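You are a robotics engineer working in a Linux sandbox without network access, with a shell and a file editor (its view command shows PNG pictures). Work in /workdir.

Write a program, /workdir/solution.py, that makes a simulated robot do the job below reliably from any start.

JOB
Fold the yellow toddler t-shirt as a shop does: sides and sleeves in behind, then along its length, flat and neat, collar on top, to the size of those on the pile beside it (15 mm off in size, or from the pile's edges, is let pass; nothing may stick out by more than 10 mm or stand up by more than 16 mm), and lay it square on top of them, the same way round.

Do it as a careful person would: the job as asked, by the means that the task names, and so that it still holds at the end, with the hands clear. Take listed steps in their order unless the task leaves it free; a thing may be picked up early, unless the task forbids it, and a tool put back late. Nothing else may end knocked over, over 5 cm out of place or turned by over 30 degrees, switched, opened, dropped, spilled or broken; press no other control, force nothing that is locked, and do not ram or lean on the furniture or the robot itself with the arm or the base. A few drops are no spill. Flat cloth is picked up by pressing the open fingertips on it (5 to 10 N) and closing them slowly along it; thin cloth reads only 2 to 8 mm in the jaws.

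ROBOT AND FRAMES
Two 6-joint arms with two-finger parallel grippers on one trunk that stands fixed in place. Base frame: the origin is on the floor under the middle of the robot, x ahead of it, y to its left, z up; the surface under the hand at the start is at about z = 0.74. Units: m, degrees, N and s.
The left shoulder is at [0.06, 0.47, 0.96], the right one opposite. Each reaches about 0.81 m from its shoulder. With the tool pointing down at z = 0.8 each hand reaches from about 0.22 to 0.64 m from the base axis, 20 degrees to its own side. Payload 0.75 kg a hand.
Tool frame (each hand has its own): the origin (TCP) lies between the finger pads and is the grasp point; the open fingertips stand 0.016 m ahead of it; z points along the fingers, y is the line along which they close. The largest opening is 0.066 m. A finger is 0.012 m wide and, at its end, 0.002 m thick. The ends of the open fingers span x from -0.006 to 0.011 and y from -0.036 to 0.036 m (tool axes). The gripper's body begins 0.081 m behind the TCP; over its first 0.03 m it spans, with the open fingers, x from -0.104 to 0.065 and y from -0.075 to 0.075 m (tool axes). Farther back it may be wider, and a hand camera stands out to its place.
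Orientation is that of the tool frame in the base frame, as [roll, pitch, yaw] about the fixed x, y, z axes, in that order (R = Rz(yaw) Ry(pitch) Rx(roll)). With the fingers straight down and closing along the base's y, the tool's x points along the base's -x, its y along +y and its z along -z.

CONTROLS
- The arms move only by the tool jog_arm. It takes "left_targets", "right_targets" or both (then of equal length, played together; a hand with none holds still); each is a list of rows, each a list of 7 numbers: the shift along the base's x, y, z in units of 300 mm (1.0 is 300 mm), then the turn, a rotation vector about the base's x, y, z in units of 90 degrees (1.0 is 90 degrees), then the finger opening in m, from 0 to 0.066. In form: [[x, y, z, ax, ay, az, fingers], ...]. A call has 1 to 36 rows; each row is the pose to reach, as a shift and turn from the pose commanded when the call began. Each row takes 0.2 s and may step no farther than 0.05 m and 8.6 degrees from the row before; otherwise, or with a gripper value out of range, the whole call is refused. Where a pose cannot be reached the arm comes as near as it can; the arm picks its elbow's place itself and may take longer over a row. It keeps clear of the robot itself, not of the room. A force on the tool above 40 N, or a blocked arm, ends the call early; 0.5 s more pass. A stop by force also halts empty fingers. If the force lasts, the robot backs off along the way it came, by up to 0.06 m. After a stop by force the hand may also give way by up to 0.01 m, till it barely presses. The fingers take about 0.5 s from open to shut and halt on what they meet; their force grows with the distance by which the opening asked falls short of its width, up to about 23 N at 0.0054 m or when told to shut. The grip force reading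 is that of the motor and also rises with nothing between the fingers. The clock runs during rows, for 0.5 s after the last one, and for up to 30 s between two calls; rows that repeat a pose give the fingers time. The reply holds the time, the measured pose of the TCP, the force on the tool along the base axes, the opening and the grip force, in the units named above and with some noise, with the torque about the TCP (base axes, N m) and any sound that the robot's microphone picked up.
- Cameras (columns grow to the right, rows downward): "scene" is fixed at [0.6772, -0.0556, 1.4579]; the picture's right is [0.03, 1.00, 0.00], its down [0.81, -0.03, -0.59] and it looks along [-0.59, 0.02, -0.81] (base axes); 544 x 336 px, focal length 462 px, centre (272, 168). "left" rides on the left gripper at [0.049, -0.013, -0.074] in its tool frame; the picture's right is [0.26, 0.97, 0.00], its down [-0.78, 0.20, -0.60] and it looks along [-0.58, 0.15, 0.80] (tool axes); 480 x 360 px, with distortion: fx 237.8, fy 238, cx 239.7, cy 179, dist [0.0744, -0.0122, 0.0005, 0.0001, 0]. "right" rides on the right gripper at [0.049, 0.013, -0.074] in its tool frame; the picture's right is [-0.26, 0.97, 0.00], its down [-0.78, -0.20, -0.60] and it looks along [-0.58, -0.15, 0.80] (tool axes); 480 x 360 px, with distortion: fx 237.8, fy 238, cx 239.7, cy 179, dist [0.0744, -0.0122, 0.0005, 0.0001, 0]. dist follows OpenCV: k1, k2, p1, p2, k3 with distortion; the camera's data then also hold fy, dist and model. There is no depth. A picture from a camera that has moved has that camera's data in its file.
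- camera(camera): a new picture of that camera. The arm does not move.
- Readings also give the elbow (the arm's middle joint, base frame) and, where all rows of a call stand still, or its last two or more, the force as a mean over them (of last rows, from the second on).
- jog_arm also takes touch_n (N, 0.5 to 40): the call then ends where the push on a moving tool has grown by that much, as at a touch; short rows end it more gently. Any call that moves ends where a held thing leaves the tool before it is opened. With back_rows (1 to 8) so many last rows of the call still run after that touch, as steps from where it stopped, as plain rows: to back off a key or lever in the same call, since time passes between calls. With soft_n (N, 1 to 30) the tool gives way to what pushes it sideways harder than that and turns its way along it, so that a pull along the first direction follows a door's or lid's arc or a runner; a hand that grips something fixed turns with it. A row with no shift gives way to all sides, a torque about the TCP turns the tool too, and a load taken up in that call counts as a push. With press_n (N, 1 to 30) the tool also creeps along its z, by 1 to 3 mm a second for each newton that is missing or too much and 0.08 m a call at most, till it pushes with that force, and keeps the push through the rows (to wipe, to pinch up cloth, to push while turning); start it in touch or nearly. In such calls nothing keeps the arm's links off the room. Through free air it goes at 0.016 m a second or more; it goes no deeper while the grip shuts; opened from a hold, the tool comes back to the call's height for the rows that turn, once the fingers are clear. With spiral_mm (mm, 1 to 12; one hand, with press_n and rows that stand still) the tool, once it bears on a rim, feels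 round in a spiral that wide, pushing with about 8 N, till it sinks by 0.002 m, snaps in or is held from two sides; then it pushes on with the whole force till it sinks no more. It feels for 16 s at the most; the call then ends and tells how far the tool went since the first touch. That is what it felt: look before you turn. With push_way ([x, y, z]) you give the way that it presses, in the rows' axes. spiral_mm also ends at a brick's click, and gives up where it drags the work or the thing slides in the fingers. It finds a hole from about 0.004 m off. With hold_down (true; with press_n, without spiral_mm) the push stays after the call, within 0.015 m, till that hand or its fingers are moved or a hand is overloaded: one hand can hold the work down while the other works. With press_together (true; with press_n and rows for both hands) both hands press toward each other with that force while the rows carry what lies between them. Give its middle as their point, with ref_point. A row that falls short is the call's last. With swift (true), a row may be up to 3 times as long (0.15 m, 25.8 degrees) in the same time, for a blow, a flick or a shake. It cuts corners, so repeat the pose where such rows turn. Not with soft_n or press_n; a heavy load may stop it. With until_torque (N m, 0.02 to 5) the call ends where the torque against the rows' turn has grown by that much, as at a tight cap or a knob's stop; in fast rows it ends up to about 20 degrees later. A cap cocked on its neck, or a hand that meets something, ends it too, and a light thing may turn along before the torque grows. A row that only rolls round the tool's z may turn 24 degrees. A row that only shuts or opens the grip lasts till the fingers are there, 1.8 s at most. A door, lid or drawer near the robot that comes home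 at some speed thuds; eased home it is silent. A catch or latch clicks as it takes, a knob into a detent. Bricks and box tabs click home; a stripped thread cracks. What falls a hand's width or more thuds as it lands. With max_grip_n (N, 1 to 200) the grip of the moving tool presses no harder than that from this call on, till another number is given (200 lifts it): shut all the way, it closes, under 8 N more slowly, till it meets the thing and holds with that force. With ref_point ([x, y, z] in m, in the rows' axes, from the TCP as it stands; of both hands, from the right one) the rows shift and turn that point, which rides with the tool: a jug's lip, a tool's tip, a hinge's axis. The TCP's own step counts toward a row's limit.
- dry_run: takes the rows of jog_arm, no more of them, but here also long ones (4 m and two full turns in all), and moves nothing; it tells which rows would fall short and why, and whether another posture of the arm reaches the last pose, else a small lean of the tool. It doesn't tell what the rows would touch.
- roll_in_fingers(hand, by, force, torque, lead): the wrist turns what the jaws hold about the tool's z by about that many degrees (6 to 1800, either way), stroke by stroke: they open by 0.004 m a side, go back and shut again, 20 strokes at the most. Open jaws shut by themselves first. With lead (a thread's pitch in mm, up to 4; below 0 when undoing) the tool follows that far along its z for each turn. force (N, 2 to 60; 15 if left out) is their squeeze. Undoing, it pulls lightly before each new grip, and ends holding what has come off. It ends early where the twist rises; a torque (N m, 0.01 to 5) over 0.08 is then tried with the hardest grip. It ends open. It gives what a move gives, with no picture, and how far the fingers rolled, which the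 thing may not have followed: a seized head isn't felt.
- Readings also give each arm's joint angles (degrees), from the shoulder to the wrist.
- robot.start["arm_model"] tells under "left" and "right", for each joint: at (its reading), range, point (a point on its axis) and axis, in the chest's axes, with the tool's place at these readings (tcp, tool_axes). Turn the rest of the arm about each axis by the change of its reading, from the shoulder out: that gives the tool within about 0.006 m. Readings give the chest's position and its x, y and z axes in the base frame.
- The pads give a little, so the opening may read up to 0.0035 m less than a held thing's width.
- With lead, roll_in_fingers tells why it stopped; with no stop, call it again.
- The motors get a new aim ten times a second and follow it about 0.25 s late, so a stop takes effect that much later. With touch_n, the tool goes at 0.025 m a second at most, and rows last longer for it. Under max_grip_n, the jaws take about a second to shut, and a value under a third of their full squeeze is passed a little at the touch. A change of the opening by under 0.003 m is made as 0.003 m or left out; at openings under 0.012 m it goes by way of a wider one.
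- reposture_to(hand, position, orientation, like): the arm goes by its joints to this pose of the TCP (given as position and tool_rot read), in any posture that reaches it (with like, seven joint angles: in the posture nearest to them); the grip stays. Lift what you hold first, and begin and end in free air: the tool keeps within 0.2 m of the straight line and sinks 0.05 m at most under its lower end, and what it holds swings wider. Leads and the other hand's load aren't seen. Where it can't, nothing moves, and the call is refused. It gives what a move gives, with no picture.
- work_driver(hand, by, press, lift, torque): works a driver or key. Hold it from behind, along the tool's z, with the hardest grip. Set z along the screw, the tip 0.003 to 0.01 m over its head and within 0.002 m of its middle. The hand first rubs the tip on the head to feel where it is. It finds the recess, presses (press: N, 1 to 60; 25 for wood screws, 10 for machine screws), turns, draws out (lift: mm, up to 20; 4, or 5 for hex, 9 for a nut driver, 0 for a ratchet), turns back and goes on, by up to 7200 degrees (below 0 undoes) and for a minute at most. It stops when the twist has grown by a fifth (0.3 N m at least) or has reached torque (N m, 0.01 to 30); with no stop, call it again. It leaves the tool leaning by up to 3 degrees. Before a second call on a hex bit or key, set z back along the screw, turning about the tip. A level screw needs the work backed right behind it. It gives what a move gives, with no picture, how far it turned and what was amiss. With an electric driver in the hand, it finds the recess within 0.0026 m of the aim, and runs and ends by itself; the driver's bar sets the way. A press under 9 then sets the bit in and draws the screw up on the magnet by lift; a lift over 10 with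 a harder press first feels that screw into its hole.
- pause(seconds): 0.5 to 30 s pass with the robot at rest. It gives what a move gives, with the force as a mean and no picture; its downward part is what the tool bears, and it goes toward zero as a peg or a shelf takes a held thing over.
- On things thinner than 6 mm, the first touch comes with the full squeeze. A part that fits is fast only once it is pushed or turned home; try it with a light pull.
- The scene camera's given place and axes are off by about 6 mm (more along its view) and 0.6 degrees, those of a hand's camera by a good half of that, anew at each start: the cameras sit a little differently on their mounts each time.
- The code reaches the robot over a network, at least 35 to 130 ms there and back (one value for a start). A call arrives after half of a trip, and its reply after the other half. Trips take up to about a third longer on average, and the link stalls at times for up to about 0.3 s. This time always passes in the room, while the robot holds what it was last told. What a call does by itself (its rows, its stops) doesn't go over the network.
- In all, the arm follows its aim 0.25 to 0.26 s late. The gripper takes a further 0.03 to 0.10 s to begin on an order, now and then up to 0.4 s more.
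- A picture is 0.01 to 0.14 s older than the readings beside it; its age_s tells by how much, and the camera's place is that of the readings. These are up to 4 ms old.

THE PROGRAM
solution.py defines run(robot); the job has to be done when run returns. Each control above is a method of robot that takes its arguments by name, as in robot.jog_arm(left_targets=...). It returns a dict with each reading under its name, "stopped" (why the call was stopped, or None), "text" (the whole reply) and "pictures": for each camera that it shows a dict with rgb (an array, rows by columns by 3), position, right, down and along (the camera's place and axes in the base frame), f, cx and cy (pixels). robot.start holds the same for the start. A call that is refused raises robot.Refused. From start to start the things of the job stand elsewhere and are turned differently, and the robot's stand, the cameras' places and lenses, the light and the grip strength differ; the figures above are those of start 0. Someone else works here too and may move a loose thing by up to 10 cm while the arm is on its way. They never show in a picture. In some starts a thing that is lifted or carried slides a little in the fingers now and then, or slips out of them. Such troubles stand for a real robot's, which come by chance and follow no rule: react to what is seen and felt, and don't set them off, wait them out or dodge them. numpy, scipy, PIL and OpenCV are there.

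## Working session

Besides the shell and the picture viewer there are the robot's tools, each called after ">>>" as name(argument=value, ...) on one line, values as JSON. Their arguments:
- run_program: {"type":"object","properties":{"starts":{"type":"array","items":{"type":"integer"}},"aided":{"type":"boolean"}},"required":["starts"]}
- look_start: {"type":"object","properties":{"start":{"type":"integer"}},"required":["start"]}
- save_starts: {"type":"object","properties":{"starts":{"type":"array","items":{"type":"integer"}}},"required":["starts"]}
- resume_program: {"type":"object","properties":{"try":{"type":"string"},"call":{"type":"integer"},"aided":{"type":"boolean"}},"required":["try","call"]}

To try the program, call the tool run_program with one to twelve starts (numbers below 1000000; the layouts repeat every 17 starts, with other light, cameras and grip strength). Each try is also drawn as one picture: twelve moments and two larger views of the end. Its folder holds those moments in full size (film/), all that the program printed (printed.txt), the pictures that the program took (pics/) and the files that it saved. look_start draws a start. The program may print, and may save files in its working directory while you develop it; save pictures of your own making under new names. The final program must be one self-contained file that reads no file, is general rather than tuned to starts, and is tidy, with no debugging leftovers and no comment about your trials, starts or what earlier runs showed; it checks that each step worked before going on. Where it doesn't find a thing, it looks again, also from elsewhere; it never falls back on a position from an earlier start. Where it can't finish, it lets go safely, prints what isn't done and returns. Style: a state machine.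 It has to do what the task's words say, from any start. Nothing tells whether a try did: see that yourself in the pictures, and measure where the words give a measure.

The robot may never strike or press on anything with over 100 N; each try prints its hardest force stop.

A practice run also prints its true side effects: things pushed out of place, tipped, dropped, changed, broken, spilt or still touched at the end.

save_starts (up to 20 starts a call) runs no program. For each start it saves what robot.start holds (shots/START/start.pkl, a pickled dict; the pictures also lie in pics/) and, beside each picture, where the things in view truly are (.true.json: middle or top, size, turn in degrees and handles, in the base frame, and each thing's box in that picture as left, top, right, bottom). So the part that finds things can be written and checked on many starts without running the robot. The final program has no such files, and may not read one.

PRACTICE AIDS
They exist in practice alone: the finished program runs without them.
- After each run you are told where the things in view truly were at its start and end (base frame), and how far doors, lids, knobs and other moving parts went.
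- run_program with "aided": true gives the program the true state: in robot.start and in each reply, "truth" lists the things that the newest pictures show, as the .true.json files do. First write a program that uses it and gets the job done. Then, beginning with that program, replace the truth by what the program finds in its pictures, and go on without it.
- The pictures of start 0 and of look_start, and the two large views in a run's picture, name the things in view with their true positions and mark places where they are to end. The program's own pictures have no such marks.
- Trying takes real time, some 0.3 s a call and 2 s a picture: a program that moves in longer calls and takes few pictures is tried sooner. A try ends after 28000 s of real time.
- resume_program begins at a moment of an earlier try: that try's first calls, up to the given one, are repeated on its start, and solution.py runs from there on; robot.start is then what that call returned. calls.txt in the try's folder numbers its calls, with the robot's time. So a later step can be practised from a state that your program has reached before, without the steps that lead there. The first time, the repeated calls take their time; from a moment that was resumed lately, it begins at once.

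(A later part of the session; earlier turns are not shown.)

View /tmp/a.png

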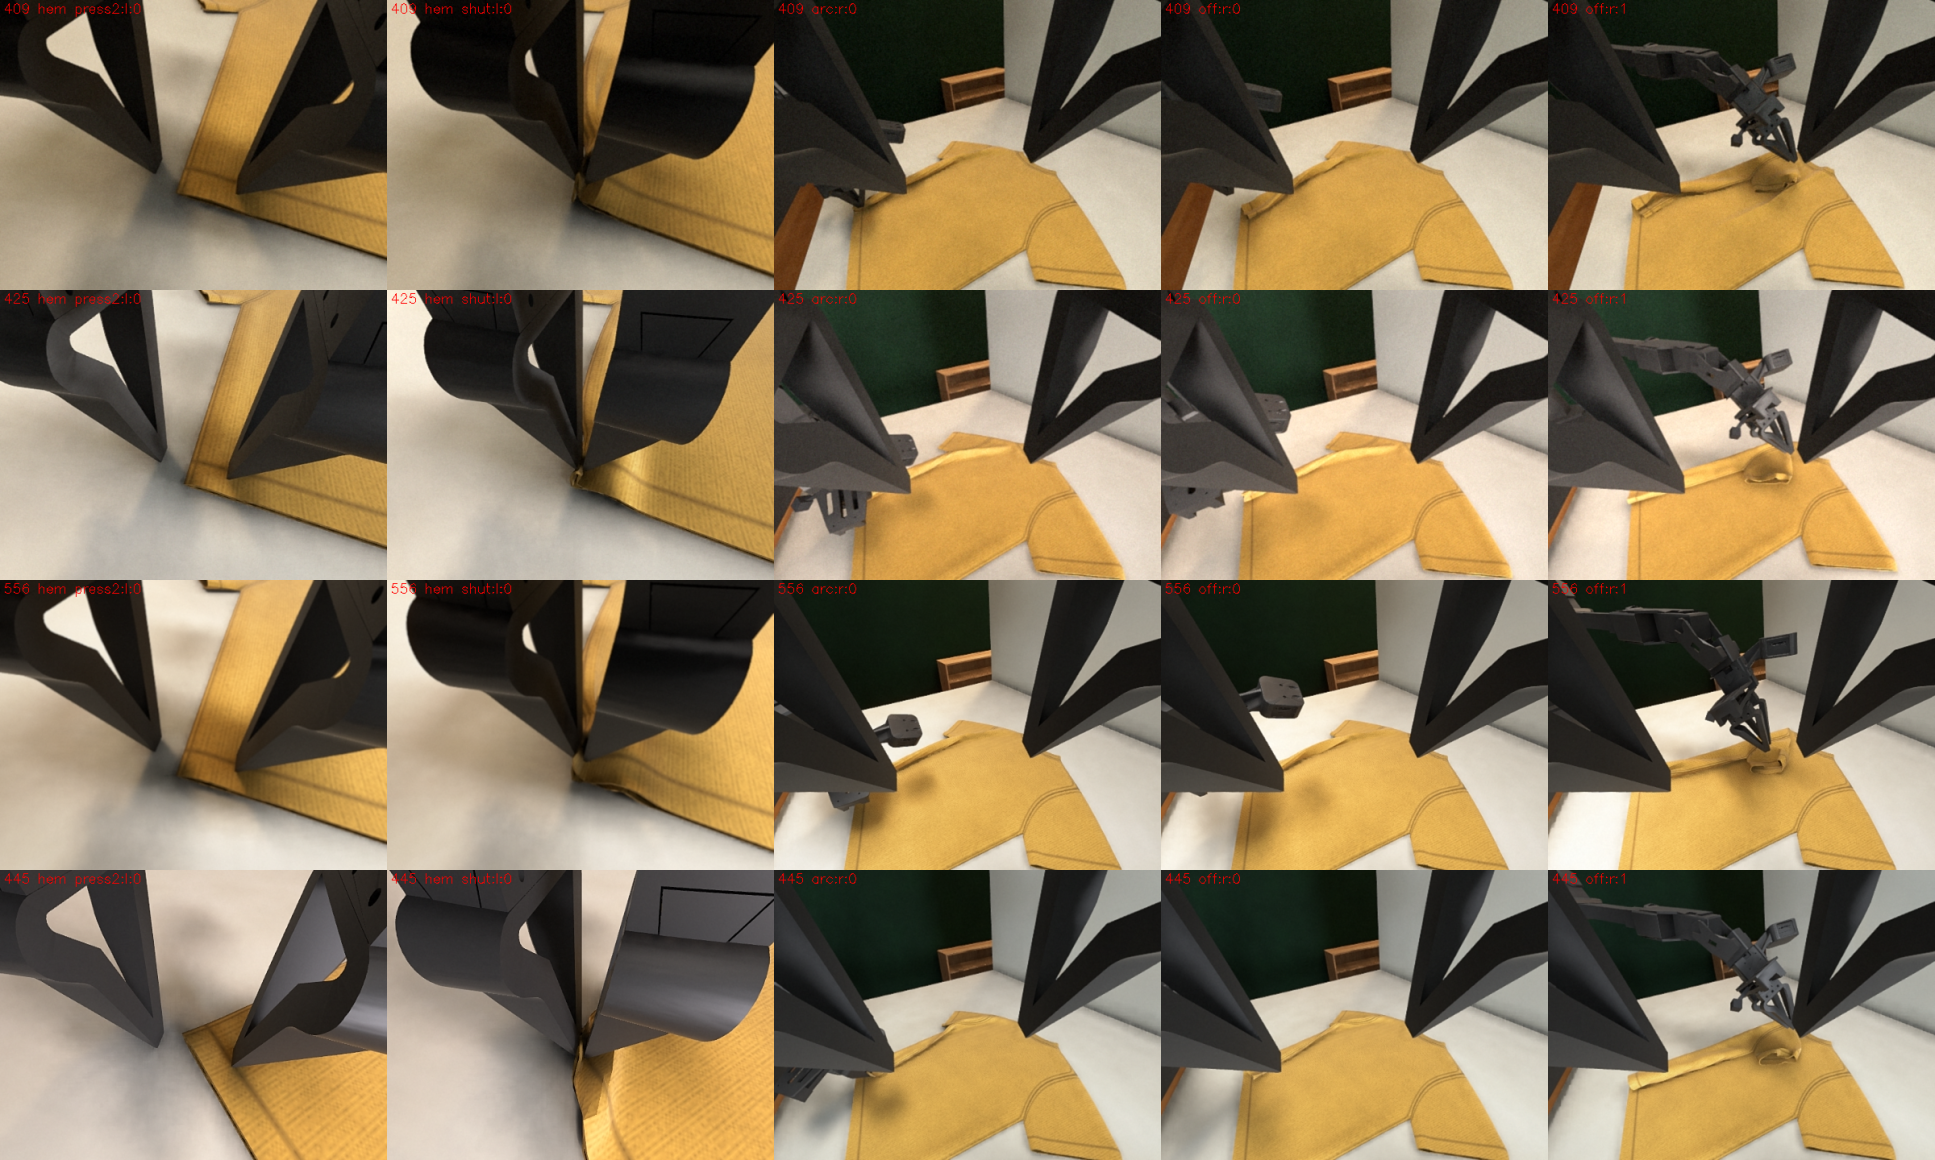

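```bash
cd /workdir/dev; ls -la; cat lib2.py
```

```text
total 61640
drwxr-xr-x 2 agent agent     4096 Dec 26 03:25 .
drwxr-xr-x 7 agent agent     4096 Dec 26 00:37 ..
-rw-r--r-- 1 agent agent 62945568 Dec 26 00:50 cam.pkl
-rw-r--r-- 1 agent agent     1197 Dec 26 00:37 e1.py
-rw-r--r-- 1 agent agent     1528 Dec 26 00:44 e2.py
-rw-r--r-- 1 agent agent     1548 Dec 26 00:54 e3.py
-rw-r--r-- 1 agent agent     1154 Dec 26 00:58 e4.py
-rw-r--r-- 1 agent agent     2217 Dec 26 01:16 e5.py
-rw-r--r-- 1 agent agent     3090 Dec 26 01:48 e6.py
-rw-r--r-- 1 agent agent     1467 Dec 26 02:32 e7.py
-rw-r--r-- 1 agent agent     2020 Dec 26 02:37 e8.py
-rw-r--r-- 1 agent agent     5015 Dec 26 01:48 exp1.py
-rw-r--r-- 1 agent agent    14319 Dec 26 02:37 exp2.py
-rw-r--r-- 1 agent agent      384 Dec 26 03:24 film.py
-rw-r--r-- 1 agent agent     4677 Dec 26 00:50 fitcam.py
-rw-r--r-- 1 agent agent     1968 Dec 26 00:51 fitoff.py
-rw-r--r-- 1 agent agent     3081 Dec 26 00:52 fitservo.py
-rw-r--r-- 1 agent agent     1352 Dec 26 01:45 fitservo2.py
-rw-r--r-- 1 agent agent     4731 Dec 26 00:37 lib0.py
-rw-r--r-- 1 agent agent    12103 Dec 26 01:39 lib1.py
-rw-r--r-- 1 agent agent     9767 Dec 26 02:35 lib2.py
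-rw-r--r-- 1 agent agent     3919 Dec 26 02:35 mock.py
-rw-r--r-- 1 agent agent      681 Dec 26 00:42 mont.py
-rw-r--r-- 1 agent agent     1967 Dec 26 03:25 ortho.py
-rw-r--r-- 1 agent agent    11890 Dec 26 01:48 see1.py
-rw-r--r-- 1 agent agent     1323 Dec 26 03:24 show.py
-rw-r--r-- 1 agent agent     1991 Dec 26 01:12 t1.py
-rw-r--r-- 1 agent agent     2169 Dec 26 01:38 t2.py
-rw-r--r-- 1 agent agent     1017 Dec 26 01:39 t3.py
-rw-r--r-- 1 agent agent     2384 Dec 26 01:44 t4.py
-rw-r--r-- 1 agent agent     1272 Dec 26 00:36 util.py
import math, time, pickle, os
from collections import namedtuple
import numpy as np, cv2
from scipy.spatial.transform import Rotation as Rot

HANDS = ("left", "right")
UP = np.array([0.0, 0.0, 1.0])
TIP = 0.016
WRIST = 0.200 + TIP
REACH = 0.590
TABLE = 0.74
Pose = namedtuple("Pose", "tip rot grip push", defaults=(0.0,))

def rotv(v): return cv2.Rodrigues(np.asarray(v, float))[0]
def logm(R): return Rot.from_matrix(R).as_rotvec()
def unit(v): v = np.asarray(v, float); return v / np.linalg.norm(v)
def rz(d): return rotv([0, 0, math.radians(d)])
def ry(d): return rotv([0, math.radians(d), 0])
def rx(d): return rotv([math.radians(d), 0, 0])
def attitude(yaw, lean=0.0, side=0.0):
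    return rz(yaw) @ rx(side) @ ry(-lean) @ np.diag([-1.0, 1.0, -1.0])

class Arm:
    JOINTS = [0, 1, 3, 4, 5, 6]
    SAG = np.radians([0, 0.14, 0.14, 0.6, 0.6, 0])
    FRICTION = np.radians([0.24, 0.63, 0.46, 0.12, 0.06, 0.31])
    GIVE = 1 / np.array([200, 250, 200, 65, 65, 16])
    def __init__(s, name, start):
        s.name = name; s.side = 1 if name == "left" else -1
        m = start["arm_model"][name]; chest = np.array(start["chest position"]); idx = s.JOINTS
        s.q0 = np.radians(np.array(m["at"])[idx]); s.limits = np.radians(np.array(m["range"])[idx])
        s.points = np.array(m["point"])[idx] + chest
        s.axes = np.array([unit(a) for a in np.array(m["axis"])[idx]])
        s.tcp0 = np.array(m["tcp"]) + chest
        s.rot0 = Rot.from_matrix(np.array(m["tool_axes"]).T).as_matrix()
        s.shoulder = s.points[1]
        s.offsets = np.zeros(6); s.mount = np.zeros(6); s.stick = np.zeros(6); s.bias = np.zeros(6)
        s.take(start); s.resync()
        p = start["pictures"][name]
        s.camera = (s.read_R.T @ (p["position"] - s.read_p), s.read_R.T @ Rot.from_matrix(np.array([p["right"], p["down"], p["along"]]).T).as_matrix())
    def fk(s, q):
        R, t, P, A = np.eye(3), np.zeros(3), [], []
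        for point, axis, angle in zip(s.points, s.axes, q - s.q0):
            P.append(R @ point + t); A.append(R @ axis)
            turn = rotv(axis * angle)
            t = t + R @ (point - turn @ point); R = R @ turn
        P, A, p, R = np.array(P), np.array(A), R @ s.tcp0 + t, R @ s.rot0
        J = np.vstack([np.cross(A, p - P).T, A.T])
        G = np.zeros(6)
        for c, w, n in (((P[1] + P[2]) / 2, 7.8, 2), ((P[2] + P[4]) / 2, 8.8, 4), (P[4] + 0.09 * R[:, 2], 7.8, 6)):
            G[:n] += w * ((c - P[:n])[:, 0] * A[:n, 1] - (c - P[:n])[:, 1] * A[:n, 0])
        return p, R, J, G
    def ik(s, p, R, q):
        w = np.array([1, 1, 1, 0.2, 0.2, 0.2])
        for _ in range(40):
            pp, RR, J, _ = s.fk(q)
            e = w * np.r_[p - pp, cv2.Rodrigues(R @ RR.T)[0].ravel()]
            if np.linalg.norm(e) < 1e-4: break
            J = J * w[:, None]
            dq = J.T @ np.linalg.solve(J @ J.T + 2e-5 * np.eye(6), e)
            q = np.clip(q + dq * min(1, 0.3 / np.abs(dq).max()), s.limits[:, 0], s.limits[:, 1])
        return q, np.linalg.norm(e)
    def take(s, r):
        s.q = np.radians(np.array(r[s.name + "_joint angles"])[s.JOINTS])
        s.read_p = np.array(r[s.name + "_position"], float)
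        s.read_R = Rot.from_euler("xyz", r[s.name + "_tool_rot"], degrees=True).as_matrix()
        s.opening = r[s.name + "_opening"]; s.force = np.array(r[s.name + "_ft_force"])
    def where(s):
        p0, R0 = s.fk(s.q)[:2]; p1, R1 = s.fk(s.q + s.offsets)[:2]
        R = R1 @ R0.T @ s.read_R
        return s.read_p + p1 - p0 + TIP * R[:, 2], R
    def resync(s):
        s.stick = np.zeros(6); s.bias = np.zeros(6); s.q_goal = s.q.copy()
        s.goal = Pose(*s.where(), min(s.opening, 0.066))
        s.sent = s.command(s.goal)
    def command(s, pose):
        q, miss = s.ik(pose.tip - TIP * pose.rot[:, 2], pose.rot, s.q_goal + s.offsets)
        if miss > 0.002: LOG(f"   IK miss {s.name} {miss:.4f} {np.degrees(q).round(0)}")
        J, G = s.fk(q)[2:]
        q = q - s.offsets
        s.stick = np.clip(s.stick + 2 * (q - s.q_goal), -s.FRICTION, s.FRICTION)
        s.q_goal = q
        p, R = s.fk(q - s.SAG * G + s.stick - s.GIVE * J[2] * pose.push)[:2]
        s.goal = pose
        return p + s.bias[:3], rotv(s.bias[3:]) @ R
    def error(s):
        tip, R = s.where()
        return np.r_[s.goal.tip - tip, logm(s.goal.rot @ R.T)]
    def within_reach(s, tip, R, axis=None):
        """Lean R outward (about axis, if given) till the wrist is in reach."""
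        out = np.cross(tip - s.shoulder, UP)
        axis = unit(out) if axis is None else axis * np.sign(axis @ out)
        for lean in np.radians(np.arange(0, 60, 0.5)):
            Q = rotv(axis * lean) @ R
            if np.linalg.norm(tip - WRIST * Q[:, 2] - s.shoulder) <= REACH: break
        return Q

def blend(a, b, t):
    return Pose(a.tip + (b.tip - a.tip) * t, rotv(logm(b.rot @ a.rot.T) * t) @ a.rot, a.grip + (b.grip - a.grip) * t, a.push + (b.push - a.push) * t)

_log = []
def LOG(x):
    with open("log.txt", "a") as f: f.write(x + "\n")

class Rig:
    def __init__(s, robot):
        s.robot = robot; s.seen = s.last = robot.start; s.n = 0; s.rec = []
        s.arms = {h: Arm(h, robot.start) for h in HANDS}
    def take(s, r):
        s.last = r; s.n += 1
        for a in s.arms.values(): a.take(r)
    def play(s, paths, tag="", learn=0.0, **kw):
        n = len(next(iter(paths.values()))); size = math.ceil(n / math.ceil(n / 36))
        for k in range(0, n, size):
            args = {}
            for h, path in paths.items():
                arm = s.arms[h]; p0, R0 = arm.sent; rows = []
                for pose in path[k:k + size]:
                    p, R = arm.command(pose)
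                    dp, dw = p - arm.sent[0], logm(R @ arm.sent[1].T)
                    f = min(1, 0.049 / (np.linalg.norm(dp) + 1e-9), 0.148 / (np.linalg.norm(dw) + 1e-9))
                    p, R = arm.sent = arm.sent[0] + f * dp, rotv(f * dw) @ arm.sent[1]
                    rows.append([*((p - p0) / 0.3).tolist(), *(logm(R @ R0.T) / (math.pi / 2)).tolist(), float(np.clip(pose.grip, 0, 0.066))])
                args[h + "_targets"] = rows
            s.take(s.robot.jog_arm(**args, **kw))
            L = s.last
            LOG(f"[{s.n} {tag}] t={L['clock']} " + " | ".join(l[:200] for l in L["text"].split("\n") if "row" in l or "sound" in l or "heard" in l))
            for h in paths:
                a = s.arms[h]; e = a.error()
                LOG(f"    {h[0]} tip={np.round(a.where()[0],4).tolist()} err={np.round(-1000*e[:3],1).tolist()} rerr={np.round(-np.degrees(e[3:]),1).tolist()} F={L[h+'_ft_force']} o={a.opening} g={L[h+'_finger_force']} q={np.degrees(a.q).round().astype(int).tolist()}")
                s.rec.append(dict(n=s.n, tag=tag, h=h, q=a.q, q_goal=a.q_goal, sent=a.sent, bias=a.bias.copy(), read={k: v for k, v in L.items() if k != "pictures"}, goal=tuple(a.goal)))
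            if L["stopped"] or "out of reach" in L["text"]:
                for h in paths:
                    g = s.arms[h].goal.grip; s.arms[h].resync(); s.arms[h].goal = s.arms[h].goal._replace(grip=g)
                return False
        for h in paths:
            a = s.arms[h]; e = a.error()
            a.bias += learn * np.r_[e[:3] - np.cross(e[3:], TIP * a.goal.rot[:, 2]), e[3:]]
        return True
    def leg(s, starts, goals, step=0.035, turn=7.0, n=1):
        for h, b in goals.items():
            a = starts[h]
            n = max(n, math.ceil(np.linalg.norm(b.tip - a.tip) / step), math.ceil(np.degrees(np.linalg.norm(logm(b.rot @ a.rot.T))) / turn))
        paths = {h: [blend(starts[h], b, (k + 1) / n) for k in range(n)] for h, b in goals.items()}
        return {h: [p._replace(rot=s.arms[h].within_reach(p.tip, p.rot)) for p in path] for h, path in paths.items()}
    def go(s, *stages, step=0.035, turn=7.0, n=1, hold=0, **kw):
        now = {h: s.arms[h].goal for h in stages[0]}; paths = {h: [] for h in now}
        for goals in stages:
            for h, path in s.leg(now, goals, step, turn, n).items(): paths[h] += path
            now = goals
        return s.play({h: p + p[-1:] * hold for h, p in paths.items()}, **kw)
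    def now(s, h, d=(0, 0, 0), **kw):
        g = s.arms[h].goal
        return g._replace(tip=g.tip + d, **kw)
    def pic(s, cam):
        r = s.robot.camera(camera=cam); s.n += 1; s.seen = r
        s.rec.append(dict(pic=r["pictures"][cam], n=s.n, cam=cam, q=s.arms[cam].q if cam in s.arms else None, keys=list(r), truth=r.get("truth")))
        return r["pictures"][cam]
    def truth(s):
        t = s.seen["truth"]; t = t["things"] if isinstance(t, dict) else t
        t = [x for x in t if "yellow" in x["name"]]
        if t: LOG(f"    TRUTH {t[0]['own_corners']} neck {t[0]['neck']} top {t[0]['top_z']} c {t[0]['centre']} box {t[0]['corners']}"); return t[0]
    def save(s, name):
        pickle.dump(s.rec, open("rec.pkl", "wb"))
        pickle.dump(({h: dict(a.__dict__, goal=tuple(a.goal)) for h, a in s.arms.items()}, s.n), open(f"state_{name}.pkl", "wb"))
        LOG(f"== saved {name} at call {s.n}")
    def load(s, path):
        d, s.n = pickle.load(open(path, "rb"))
        for h, a in s.arms.items(): a.__dict__.update(d[h]); a.goal = Pose(*a.goal)

class Frame:
    def __init__(s, o, yaw): s.o = np.array([o[0], o[1], TABLE]); s.yaw = yaw; s.R = rz(yaw)
    def at(s, u, v, z=0.0): return s.o + s.R @ np.array([u, v, z])
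def true_frame(T):
    c = np.array(T["own_corners"])[:, :2]; o = (c[0] + c[1]) / 2; v = (c[1] - c[0]) + (c[2] - c[3])
    u = unit((c[2] + c[3]) / 2 - o) + unit(np.array(T["neck"][:2]) - o) + 2 * unit([v[1], -v[0]]); u = unit(u)
    return Frame(o - 0.0075 * u, math.degrees(math.atan2(u[1], u[0])))
def start_no():
    import re
    m = re.search(r"start(\d+)", os.getcwd()); return int(m.group(1)) if m else -1
```

```bash
cd /workdir/dev; cat see1.py
```

```text
import scipy.ndimage as ndi

# Half outline of a flat toddler t-shirt (along from the hem, across from the middle), m.
PATTERN = np.array([[0, 0], [0, 150.3], [239, 149.7], [223, 187.5], [304.5, 239], [317, 225.5], [356, 155], [395, 61],
                    [406, 49.5], [396, 28], [392, 0]]) / 1000
OUTLINE = np.vstack([PATTERN, PATTERN[-2:0:-1] * [1, -1]])


def off_outline(points, polygon):
    """Signed distance of points from a polygon (outside > 0) and the outward normals there."""
    sides = np.roll(polygon, -1, 0) - polygon
    d = points[:, None] - polygon
    r = d - np.clip((d * sides).sum(-1) / (sides * sides).sum(-1), 0, 1)[..., None] * sides
    length = np.linalg.norm(r, axis=-1)
    k, i = length.argmin(1), np.arange(len(points))
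    normal = (sides[:, ::-1] * [-1, 1] / np.linalg.norm(sides, axis=1)[:, None])[k]
    return length[i, k] * np.sign((r[i, k] * normal).sum(1)), normal


class View:
    """One picture, its colour masks and the pose of its camera."""

    def __init__(self, picture, arm=None):
        self.arm = arm
        self.K = np.array([[picture["f"], 0, picture["cx"]], [0, picture.get("fy", picture["f"]), picture["cy"]], [0, 0, 1.0]])
        self.dist = np.array(picture.get("dist", np.zeros(5)), float)
        self.given = (np.array(picture["position"], float),
                      Rot.from_matrix(np.array([picture["right"], picture["down"], picture["along"]]).T).as_matrix())
        self.c, self.R = self.given
        self.nudge = np.zeros(6)
        self.raw = picture["rgb"]
        if arm is not None:
            p, tool, J, _ = arm.fk(arm.q)
            self.chain = np.zeros((6, 12))
            self.chain[:3, :6] = J[:3] + np.cross(J[3:].T, self.c - p).T
            self.chain[3:, :6] = J[3:]
            self.chain[:3, 6:9] = self.chain[3:, 9:] = tool
            self.q, self.opening = arm.q.copy(), arm.opening
        self.place()
        rgb = cv2.GaussianBlur(picture["rgb"].astype(np.float32), (0, 0), 0.7)
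        top, low = rgb.max(2), rgb.min(2)
        pale = (low > 0.62 * top) & (top > 0.6 * np.percentile(top, 97))
        white = np.median(rgb[pale], 0) if pale.sum() > 500 else np.full(3, np.percentile(top, 97) * 0.9)
        self.rgb = rgb = rgb / white
        r, g, b = rgb[..., 0], rgb[..., 1], rgb[..., 2]
        self.yellow = tidy((g - b > 0.22 * r) & (g > 0.60 * r) & (g < r) & (r > 0.45), 200)
        self.blue = tidy((b > 1.3 * r) & (b > 1.05 * g) & (b > 0.2), 200)
        self.dark = (rgb.max(2) < 0.55) & ~self.blue & ~self.yellow

    def place(self):
        """Update the camera pose from the arm's calibration."""
        c, R = self.given
        if self.arm is not None:
            p0, R0 = self.arm.fk(self.q)[:2]
            p1, R1 = self.arm.fk(self.q + self.arm.offsets)[:2]
            c = p1 + R1 @ (R0.T @ (c - p0) + self.arm.mount[:3])
            R = R1 @ rotv(self.arm.mount[3:]) @ R0.T @ R
        self.c, self.R = c + self.nudge[:3], rotv(self.nudge[3:]) @ R

    def rays(self, pixels):
        if not len(pixels):
            return np.zeros((0, 3))
        flat = cv2.undistortPointsIter(pixels.reshape(-1, 1, 2).astype(float), self.K, self.dist, None, None, (3, 20, 1e-8))
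        return np.c_[flat.reshape(-1, 2), np.ones(len(pixels))]

    def hit(self, rays, z):
        d = rays @ self.R.T
        return self.c + d * ((z - self.c[2]) / np.minimum(d[:, 2], -1e-3))[:, None]

    def pixels(self, points):
        return self.project((points - self.c) @ self.R)

    def project(self, q):
        flat = q[..., :2] / np.maximum(q[..., 2:], 1e-3)
        r2 = np.minimum((flat * flat).sum(-1, keepdims=True), 4)
        return flat * (1 + self.dist[0] * r2 + self.dist[1] * r2 * r2) * self.K[[0, 1], [0, 1]] + self.K[:2, 2]

    def sample(self, image, points):
        uv = self.pixels(points).astype(np.float32)
        return cv2.remap(image.astype(np.float32), uv[..., 0], uv[..., 1], cv2.INTER_LINEAR)

    def border(self, mask, tone, beyond):
        """Rays through the sub-pixel border of a mask, where what lies beyond it passes the given test."""
        contours = cv2.findContours(mask.astype(np.uint8), cv2.RETR_EXTERNAL, cv2.CHAIN_APPROX_NONE)[0]
        if not contours:
            return np.zeros((0, 3))
        at = np.concatenate([c[::2, 0] for c in contours])
        gy, gx = np.gradient(cv2.GaussianBlur(mask.astype(np.float32), (0, 0), 2))
        out = -np.c_[gx[at[:, 1], at[:, 0]], gy[at[:, 1], at[:, 0]]]
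        out /= np.linalg.norm(out, axis=1)[:, None] + 1e-9
        line = (at[:, None] + np.arange(-4, 5.1, 0.5)[None, :, None] * out[:, None]).astype(np.float32)
        profile = cv2.remap(tone, line[..., 0], line[..., 1], cv2.INTER_LINEAR)
        inner, outer = profile[:, :3].mean(1)[:, None], profile[:, -3:].mean(1)[:, None]
        shift = 0.5 * np.clip((profile - outer) / np.maximum(inner - outer, 1e-3), 0, 1).sum(1) - 4.25
        good = beyond(cv2.remap(self.rgb, line[:, -4:, 0], line[:, -4:, 1], cv2.INTER_LINEAR)).all(1)
        good &= (line.min(1) > 1).all(1) & (line.max(1) < np.array(mask.shape[::-1]) - 2).all(1)
        return self.rays((at + shift[:, None] * out)[good])

    def fingertips(self):
        """Pairs of a fingertip's corner and the ray on which it shows, both in the tool frame."""
        found, (c, R) = [], self.arm.camera
        for side in (-1, 1):
            corner = np.array([0.0076, side * (self.opening / 2 + 0.0011), 0.0181])
            at, behind = self.project((np.array([corner, corner + [0, side * 0.002, -0.004]]) - c) @ R)
            origin = at.astype(int) - [38, 48]
            patch = self.rgb[origin[1]:origin[1] + 76, origin[0]:origin[0] + 76].max(2)
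            dark = patch < 0.55 * np.percentile(patch, 70)
            blobs, count = ndi.label(ndi.binary_opening(dark))
            if count == 1 and 0.02 < dark.mean() < 0.45:
                pixels = np.argwhere(dark & ndi.binary_dilation(blobs > 0, iterations=3))[:, ::-1]
                ahead = pixels @ unit(at - behind)
                found.append((corner, unit(R @ self.rays(origin + pixels[ahead > ahead.max() - 1.5].mean(0)[None])[0])))
        return found

    def yellow_border(self):
        return self.border(self.yellow, self.rgb[..., 1] - self.rgb[..., 2], lambda c: (c[..., 2] > 0.56) & (c[..., 2] > 0.75 * c[..., 0]))


def tidy(mask, least):
    labels, count = ndi.label(ndi.binary_opening(mask))
    keep = np.bincount(labels.ravel(), minlength=count + 1) >= least
    keep[0] = False
    return keep[labels]


def rough_shirt(views):
    """Pose (x, y, yaw) at which the pattern best covers the yellow in the views."""
    cell, xs, ys = 0.01, np.arange(-0.1, 1.1, 0.01), np.arange(-0.8, 0.8, 0.01)
    grid = np.stack(np.broadcast_arrays(xs[:, None], ys[None], TABLE), -1)
    votes = sum(v.sample(np.where(v.yellow, 1.0, np.where(v.dark, 0.0, -1.0)), grid) for v in views)
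    votes = np.clip(votes, -1.5, 1.5).astype(np.float32)
    best = (-np.inf, None)
    for yaw in np.radians(np.arange(-180, 180, 4)):
        shape = (OUTLINE - [0.2, 0]) @ plane(yaw).T
        stamp = np.zeros((65, 65), np.float32)
        cv2.fillPoly(stamp, [np.round((shape[:, ::-1] / cell + 32) * 8).astype(np.int32)], 1, shift=3)
        _, score, _, (j, i) = cv2.minMaxLoc(cv2.matchTemplate(votes, stamp, cv2.TM_CCORR))
        if score > best[0]:
            best = (score, np.r_[np.array([xs[i + 32], ys[j + 32]]) - plane(yaw) @ [0.2, 0], yaw], score / stamp.sum())
    return best[1], best[2]


def plane(yaw):
    return np.array([[math.cos(yaw), -math.sin(yaw)], [math.sin(yaw), math.cos(yaw)]])


ARM_SPREAD = np.r_[np.radians([1.0, 0.6, 0.6, 3.0, 1.5, 2.0]), [0.003] * 3, np.radians([0.3] * 3)]
HAND_SPREAD = np.r_[[0.001] * 3, np.radians([0.15] * 3)]
SCENE_SPREAD = np.r_[[0.008] * 3, np.radians([0.7] * 3)]


def fit_shirt(groups, poses, arms=()):
    """Fit the pattern to the yellow borders. Each group of views has its own shirt pose; the given
    arms are calibrated along the way. Returns the poses and, per group, each view's share of good points."""
    views = [(k, v, v.yellow_border()[::2]) for k, group in enumerate(groups) for v in group]
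    tips = [(v.arm, *tip) for _, v, _ in views if v.arm in arms and v.opening > 0.02 for tip in v.fingertips()]
    poses = np.array(poses, float)
    first_arm = poses.size
    first_view = first_arm + 12 * len(arms)
    size = first_view + 6 * len(views)
    spread = np.concatenate([np.full(first_arm, 1.0)] + [ARM_SPREAD] * len(arms) + [SCENE_SPREAD if v.arm is None else HAND_SPREAD for _, v, _ in views])
    for width in (0.03, 0.03, 0.02, 0.015, 0.01, 0.007, 0.005, 0.003, 0.002, 0.002, 0.002, 0.002):
        now = np.concatenate([np.zeros(first_arm)] + [np.r_[a.offsets, a.mount] for a in arms] + [v.nudge for _, v, _ in views])
        H, g, shares = np.diag(spread ** -2), -now / spread ** 2, []
        for n, (k, view, rays) in enumerate(views):
            view.place()
            P = view.hit(rays, TABLE + 0.003)
            turn, arm_of = plane(poses[k, 2]), P[:, :2] - poses[k, :2]
            miss, normal = off_outline(arm_of @ turn, OUTLINE)
            normal, d = normal @ turn.T, P - view.c
            m = np.c_[normal, -(normal * d[:, :2]).sum(1) / d[:, 2]]
            twist = np.c_[m, np.cross(d, m)]
            J = np.zeros((len(P), size))
            J[:, 3 * k:3 * k + 3] = np.c_[-normal, normal[:, 0] * arm_of[:, 1] - normal[:, 1] * arm_of[:, 0]]
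            J[:, first_view + 6 * n:][:, :6] = twist
            if view.arm in arms:
                J[:, first_arm + 12 * arms.index(view.arm):][:, :12] = twist @ view.chain
            noise = 0.0015 + np.linalg.norm(d, axis=1) * np.linalg.norm(m, axis=1) / view.K[0, 0]
            weight = (noise ** 2 + width ** 2) ** -1 * (1 + (miss / (1.5 * width)) ** 2) ** -2
            H += J.T @ (J * weight[:, None])
            g -= J.T @ (miss * weight)
            near = np.abs(miss) < 0.1
            shares.append((k, (np.abs(miss) < 0.004).sum(), near.sum()))
        for arm, corner, ray in tips:
            ray, d = rotv(arm.mount[3:]) @ ray, corner - arm.camera[0] - arm.mount[:3]
            across = np.eye(3) - np.outer(ray, ray)
            miss = across @ d
            J = np.c_[across, np.cross(np.eye(3), d).T]
            weight = 0.001 ** -2 * (1 + miss @ miss / (0.7 * width) ** 2) ** -2
            k = first_arm + 12 * arms.index(arm) + 6
            H[k:k + 6, k:k + 6] += weight * J.T @ J
            g[k:k + 6] += weight * J.T @ miss
        step = np.linalg.solve(H, g)
        poses += step[:first_arm].reshape(-1, 3)
        for n, arm in enumerate(arms):
            arm.offsets = arm.offsets + step[first_arm + 12 * n:][:6]
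            arm.mount = arm.mount + step[first_arm + 12 * n + 6:][:6]
        for n, (_, view, _) in enumerate(views):
            view.nudge = view.nudge + step[first_view + 6 * n:][:6]
    for _, view, _ in views:
        view.place()
    return poses, shares


from scipy.optimize import least_squares


def folded_outline(length, width):
    """Outline of the shirt with its sides in: the origin in the middle of the lower end, the collar ahead."""
    half = np.array([[0, 0], [0, width / 2], [length - 0.011 - (width / 2 - 0.061) * 0.41, width / 2], [length - 0.011, 0.061],
                     [length, 0.0495], [length - 0.010, 0.028], [length - 0.014, 0]])
    return np.vstack([half, half[-2:0:-1] * [1, -1]])


def fit_outline(points, shape, guess, slack, widths=(0.02, 0.008, 0.003)):
    """Fit x, y, yaw and the sizes of shape(*sizes) to border points; also gives each point's miss."""
    def miss(p):
        return off_outline((points[:, :2] - p[:2]) @ plane(p[2]), shape(*p[3:]))[0]
    p = np.array(guess, float)
    for width in widths:
        p = least_squares(lambda p: np.r_[miss(p), width * (p - guess) / slack], p, loss="arctan", f_scale=width, max_nfev=15).x
    return p, miss(p)
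```

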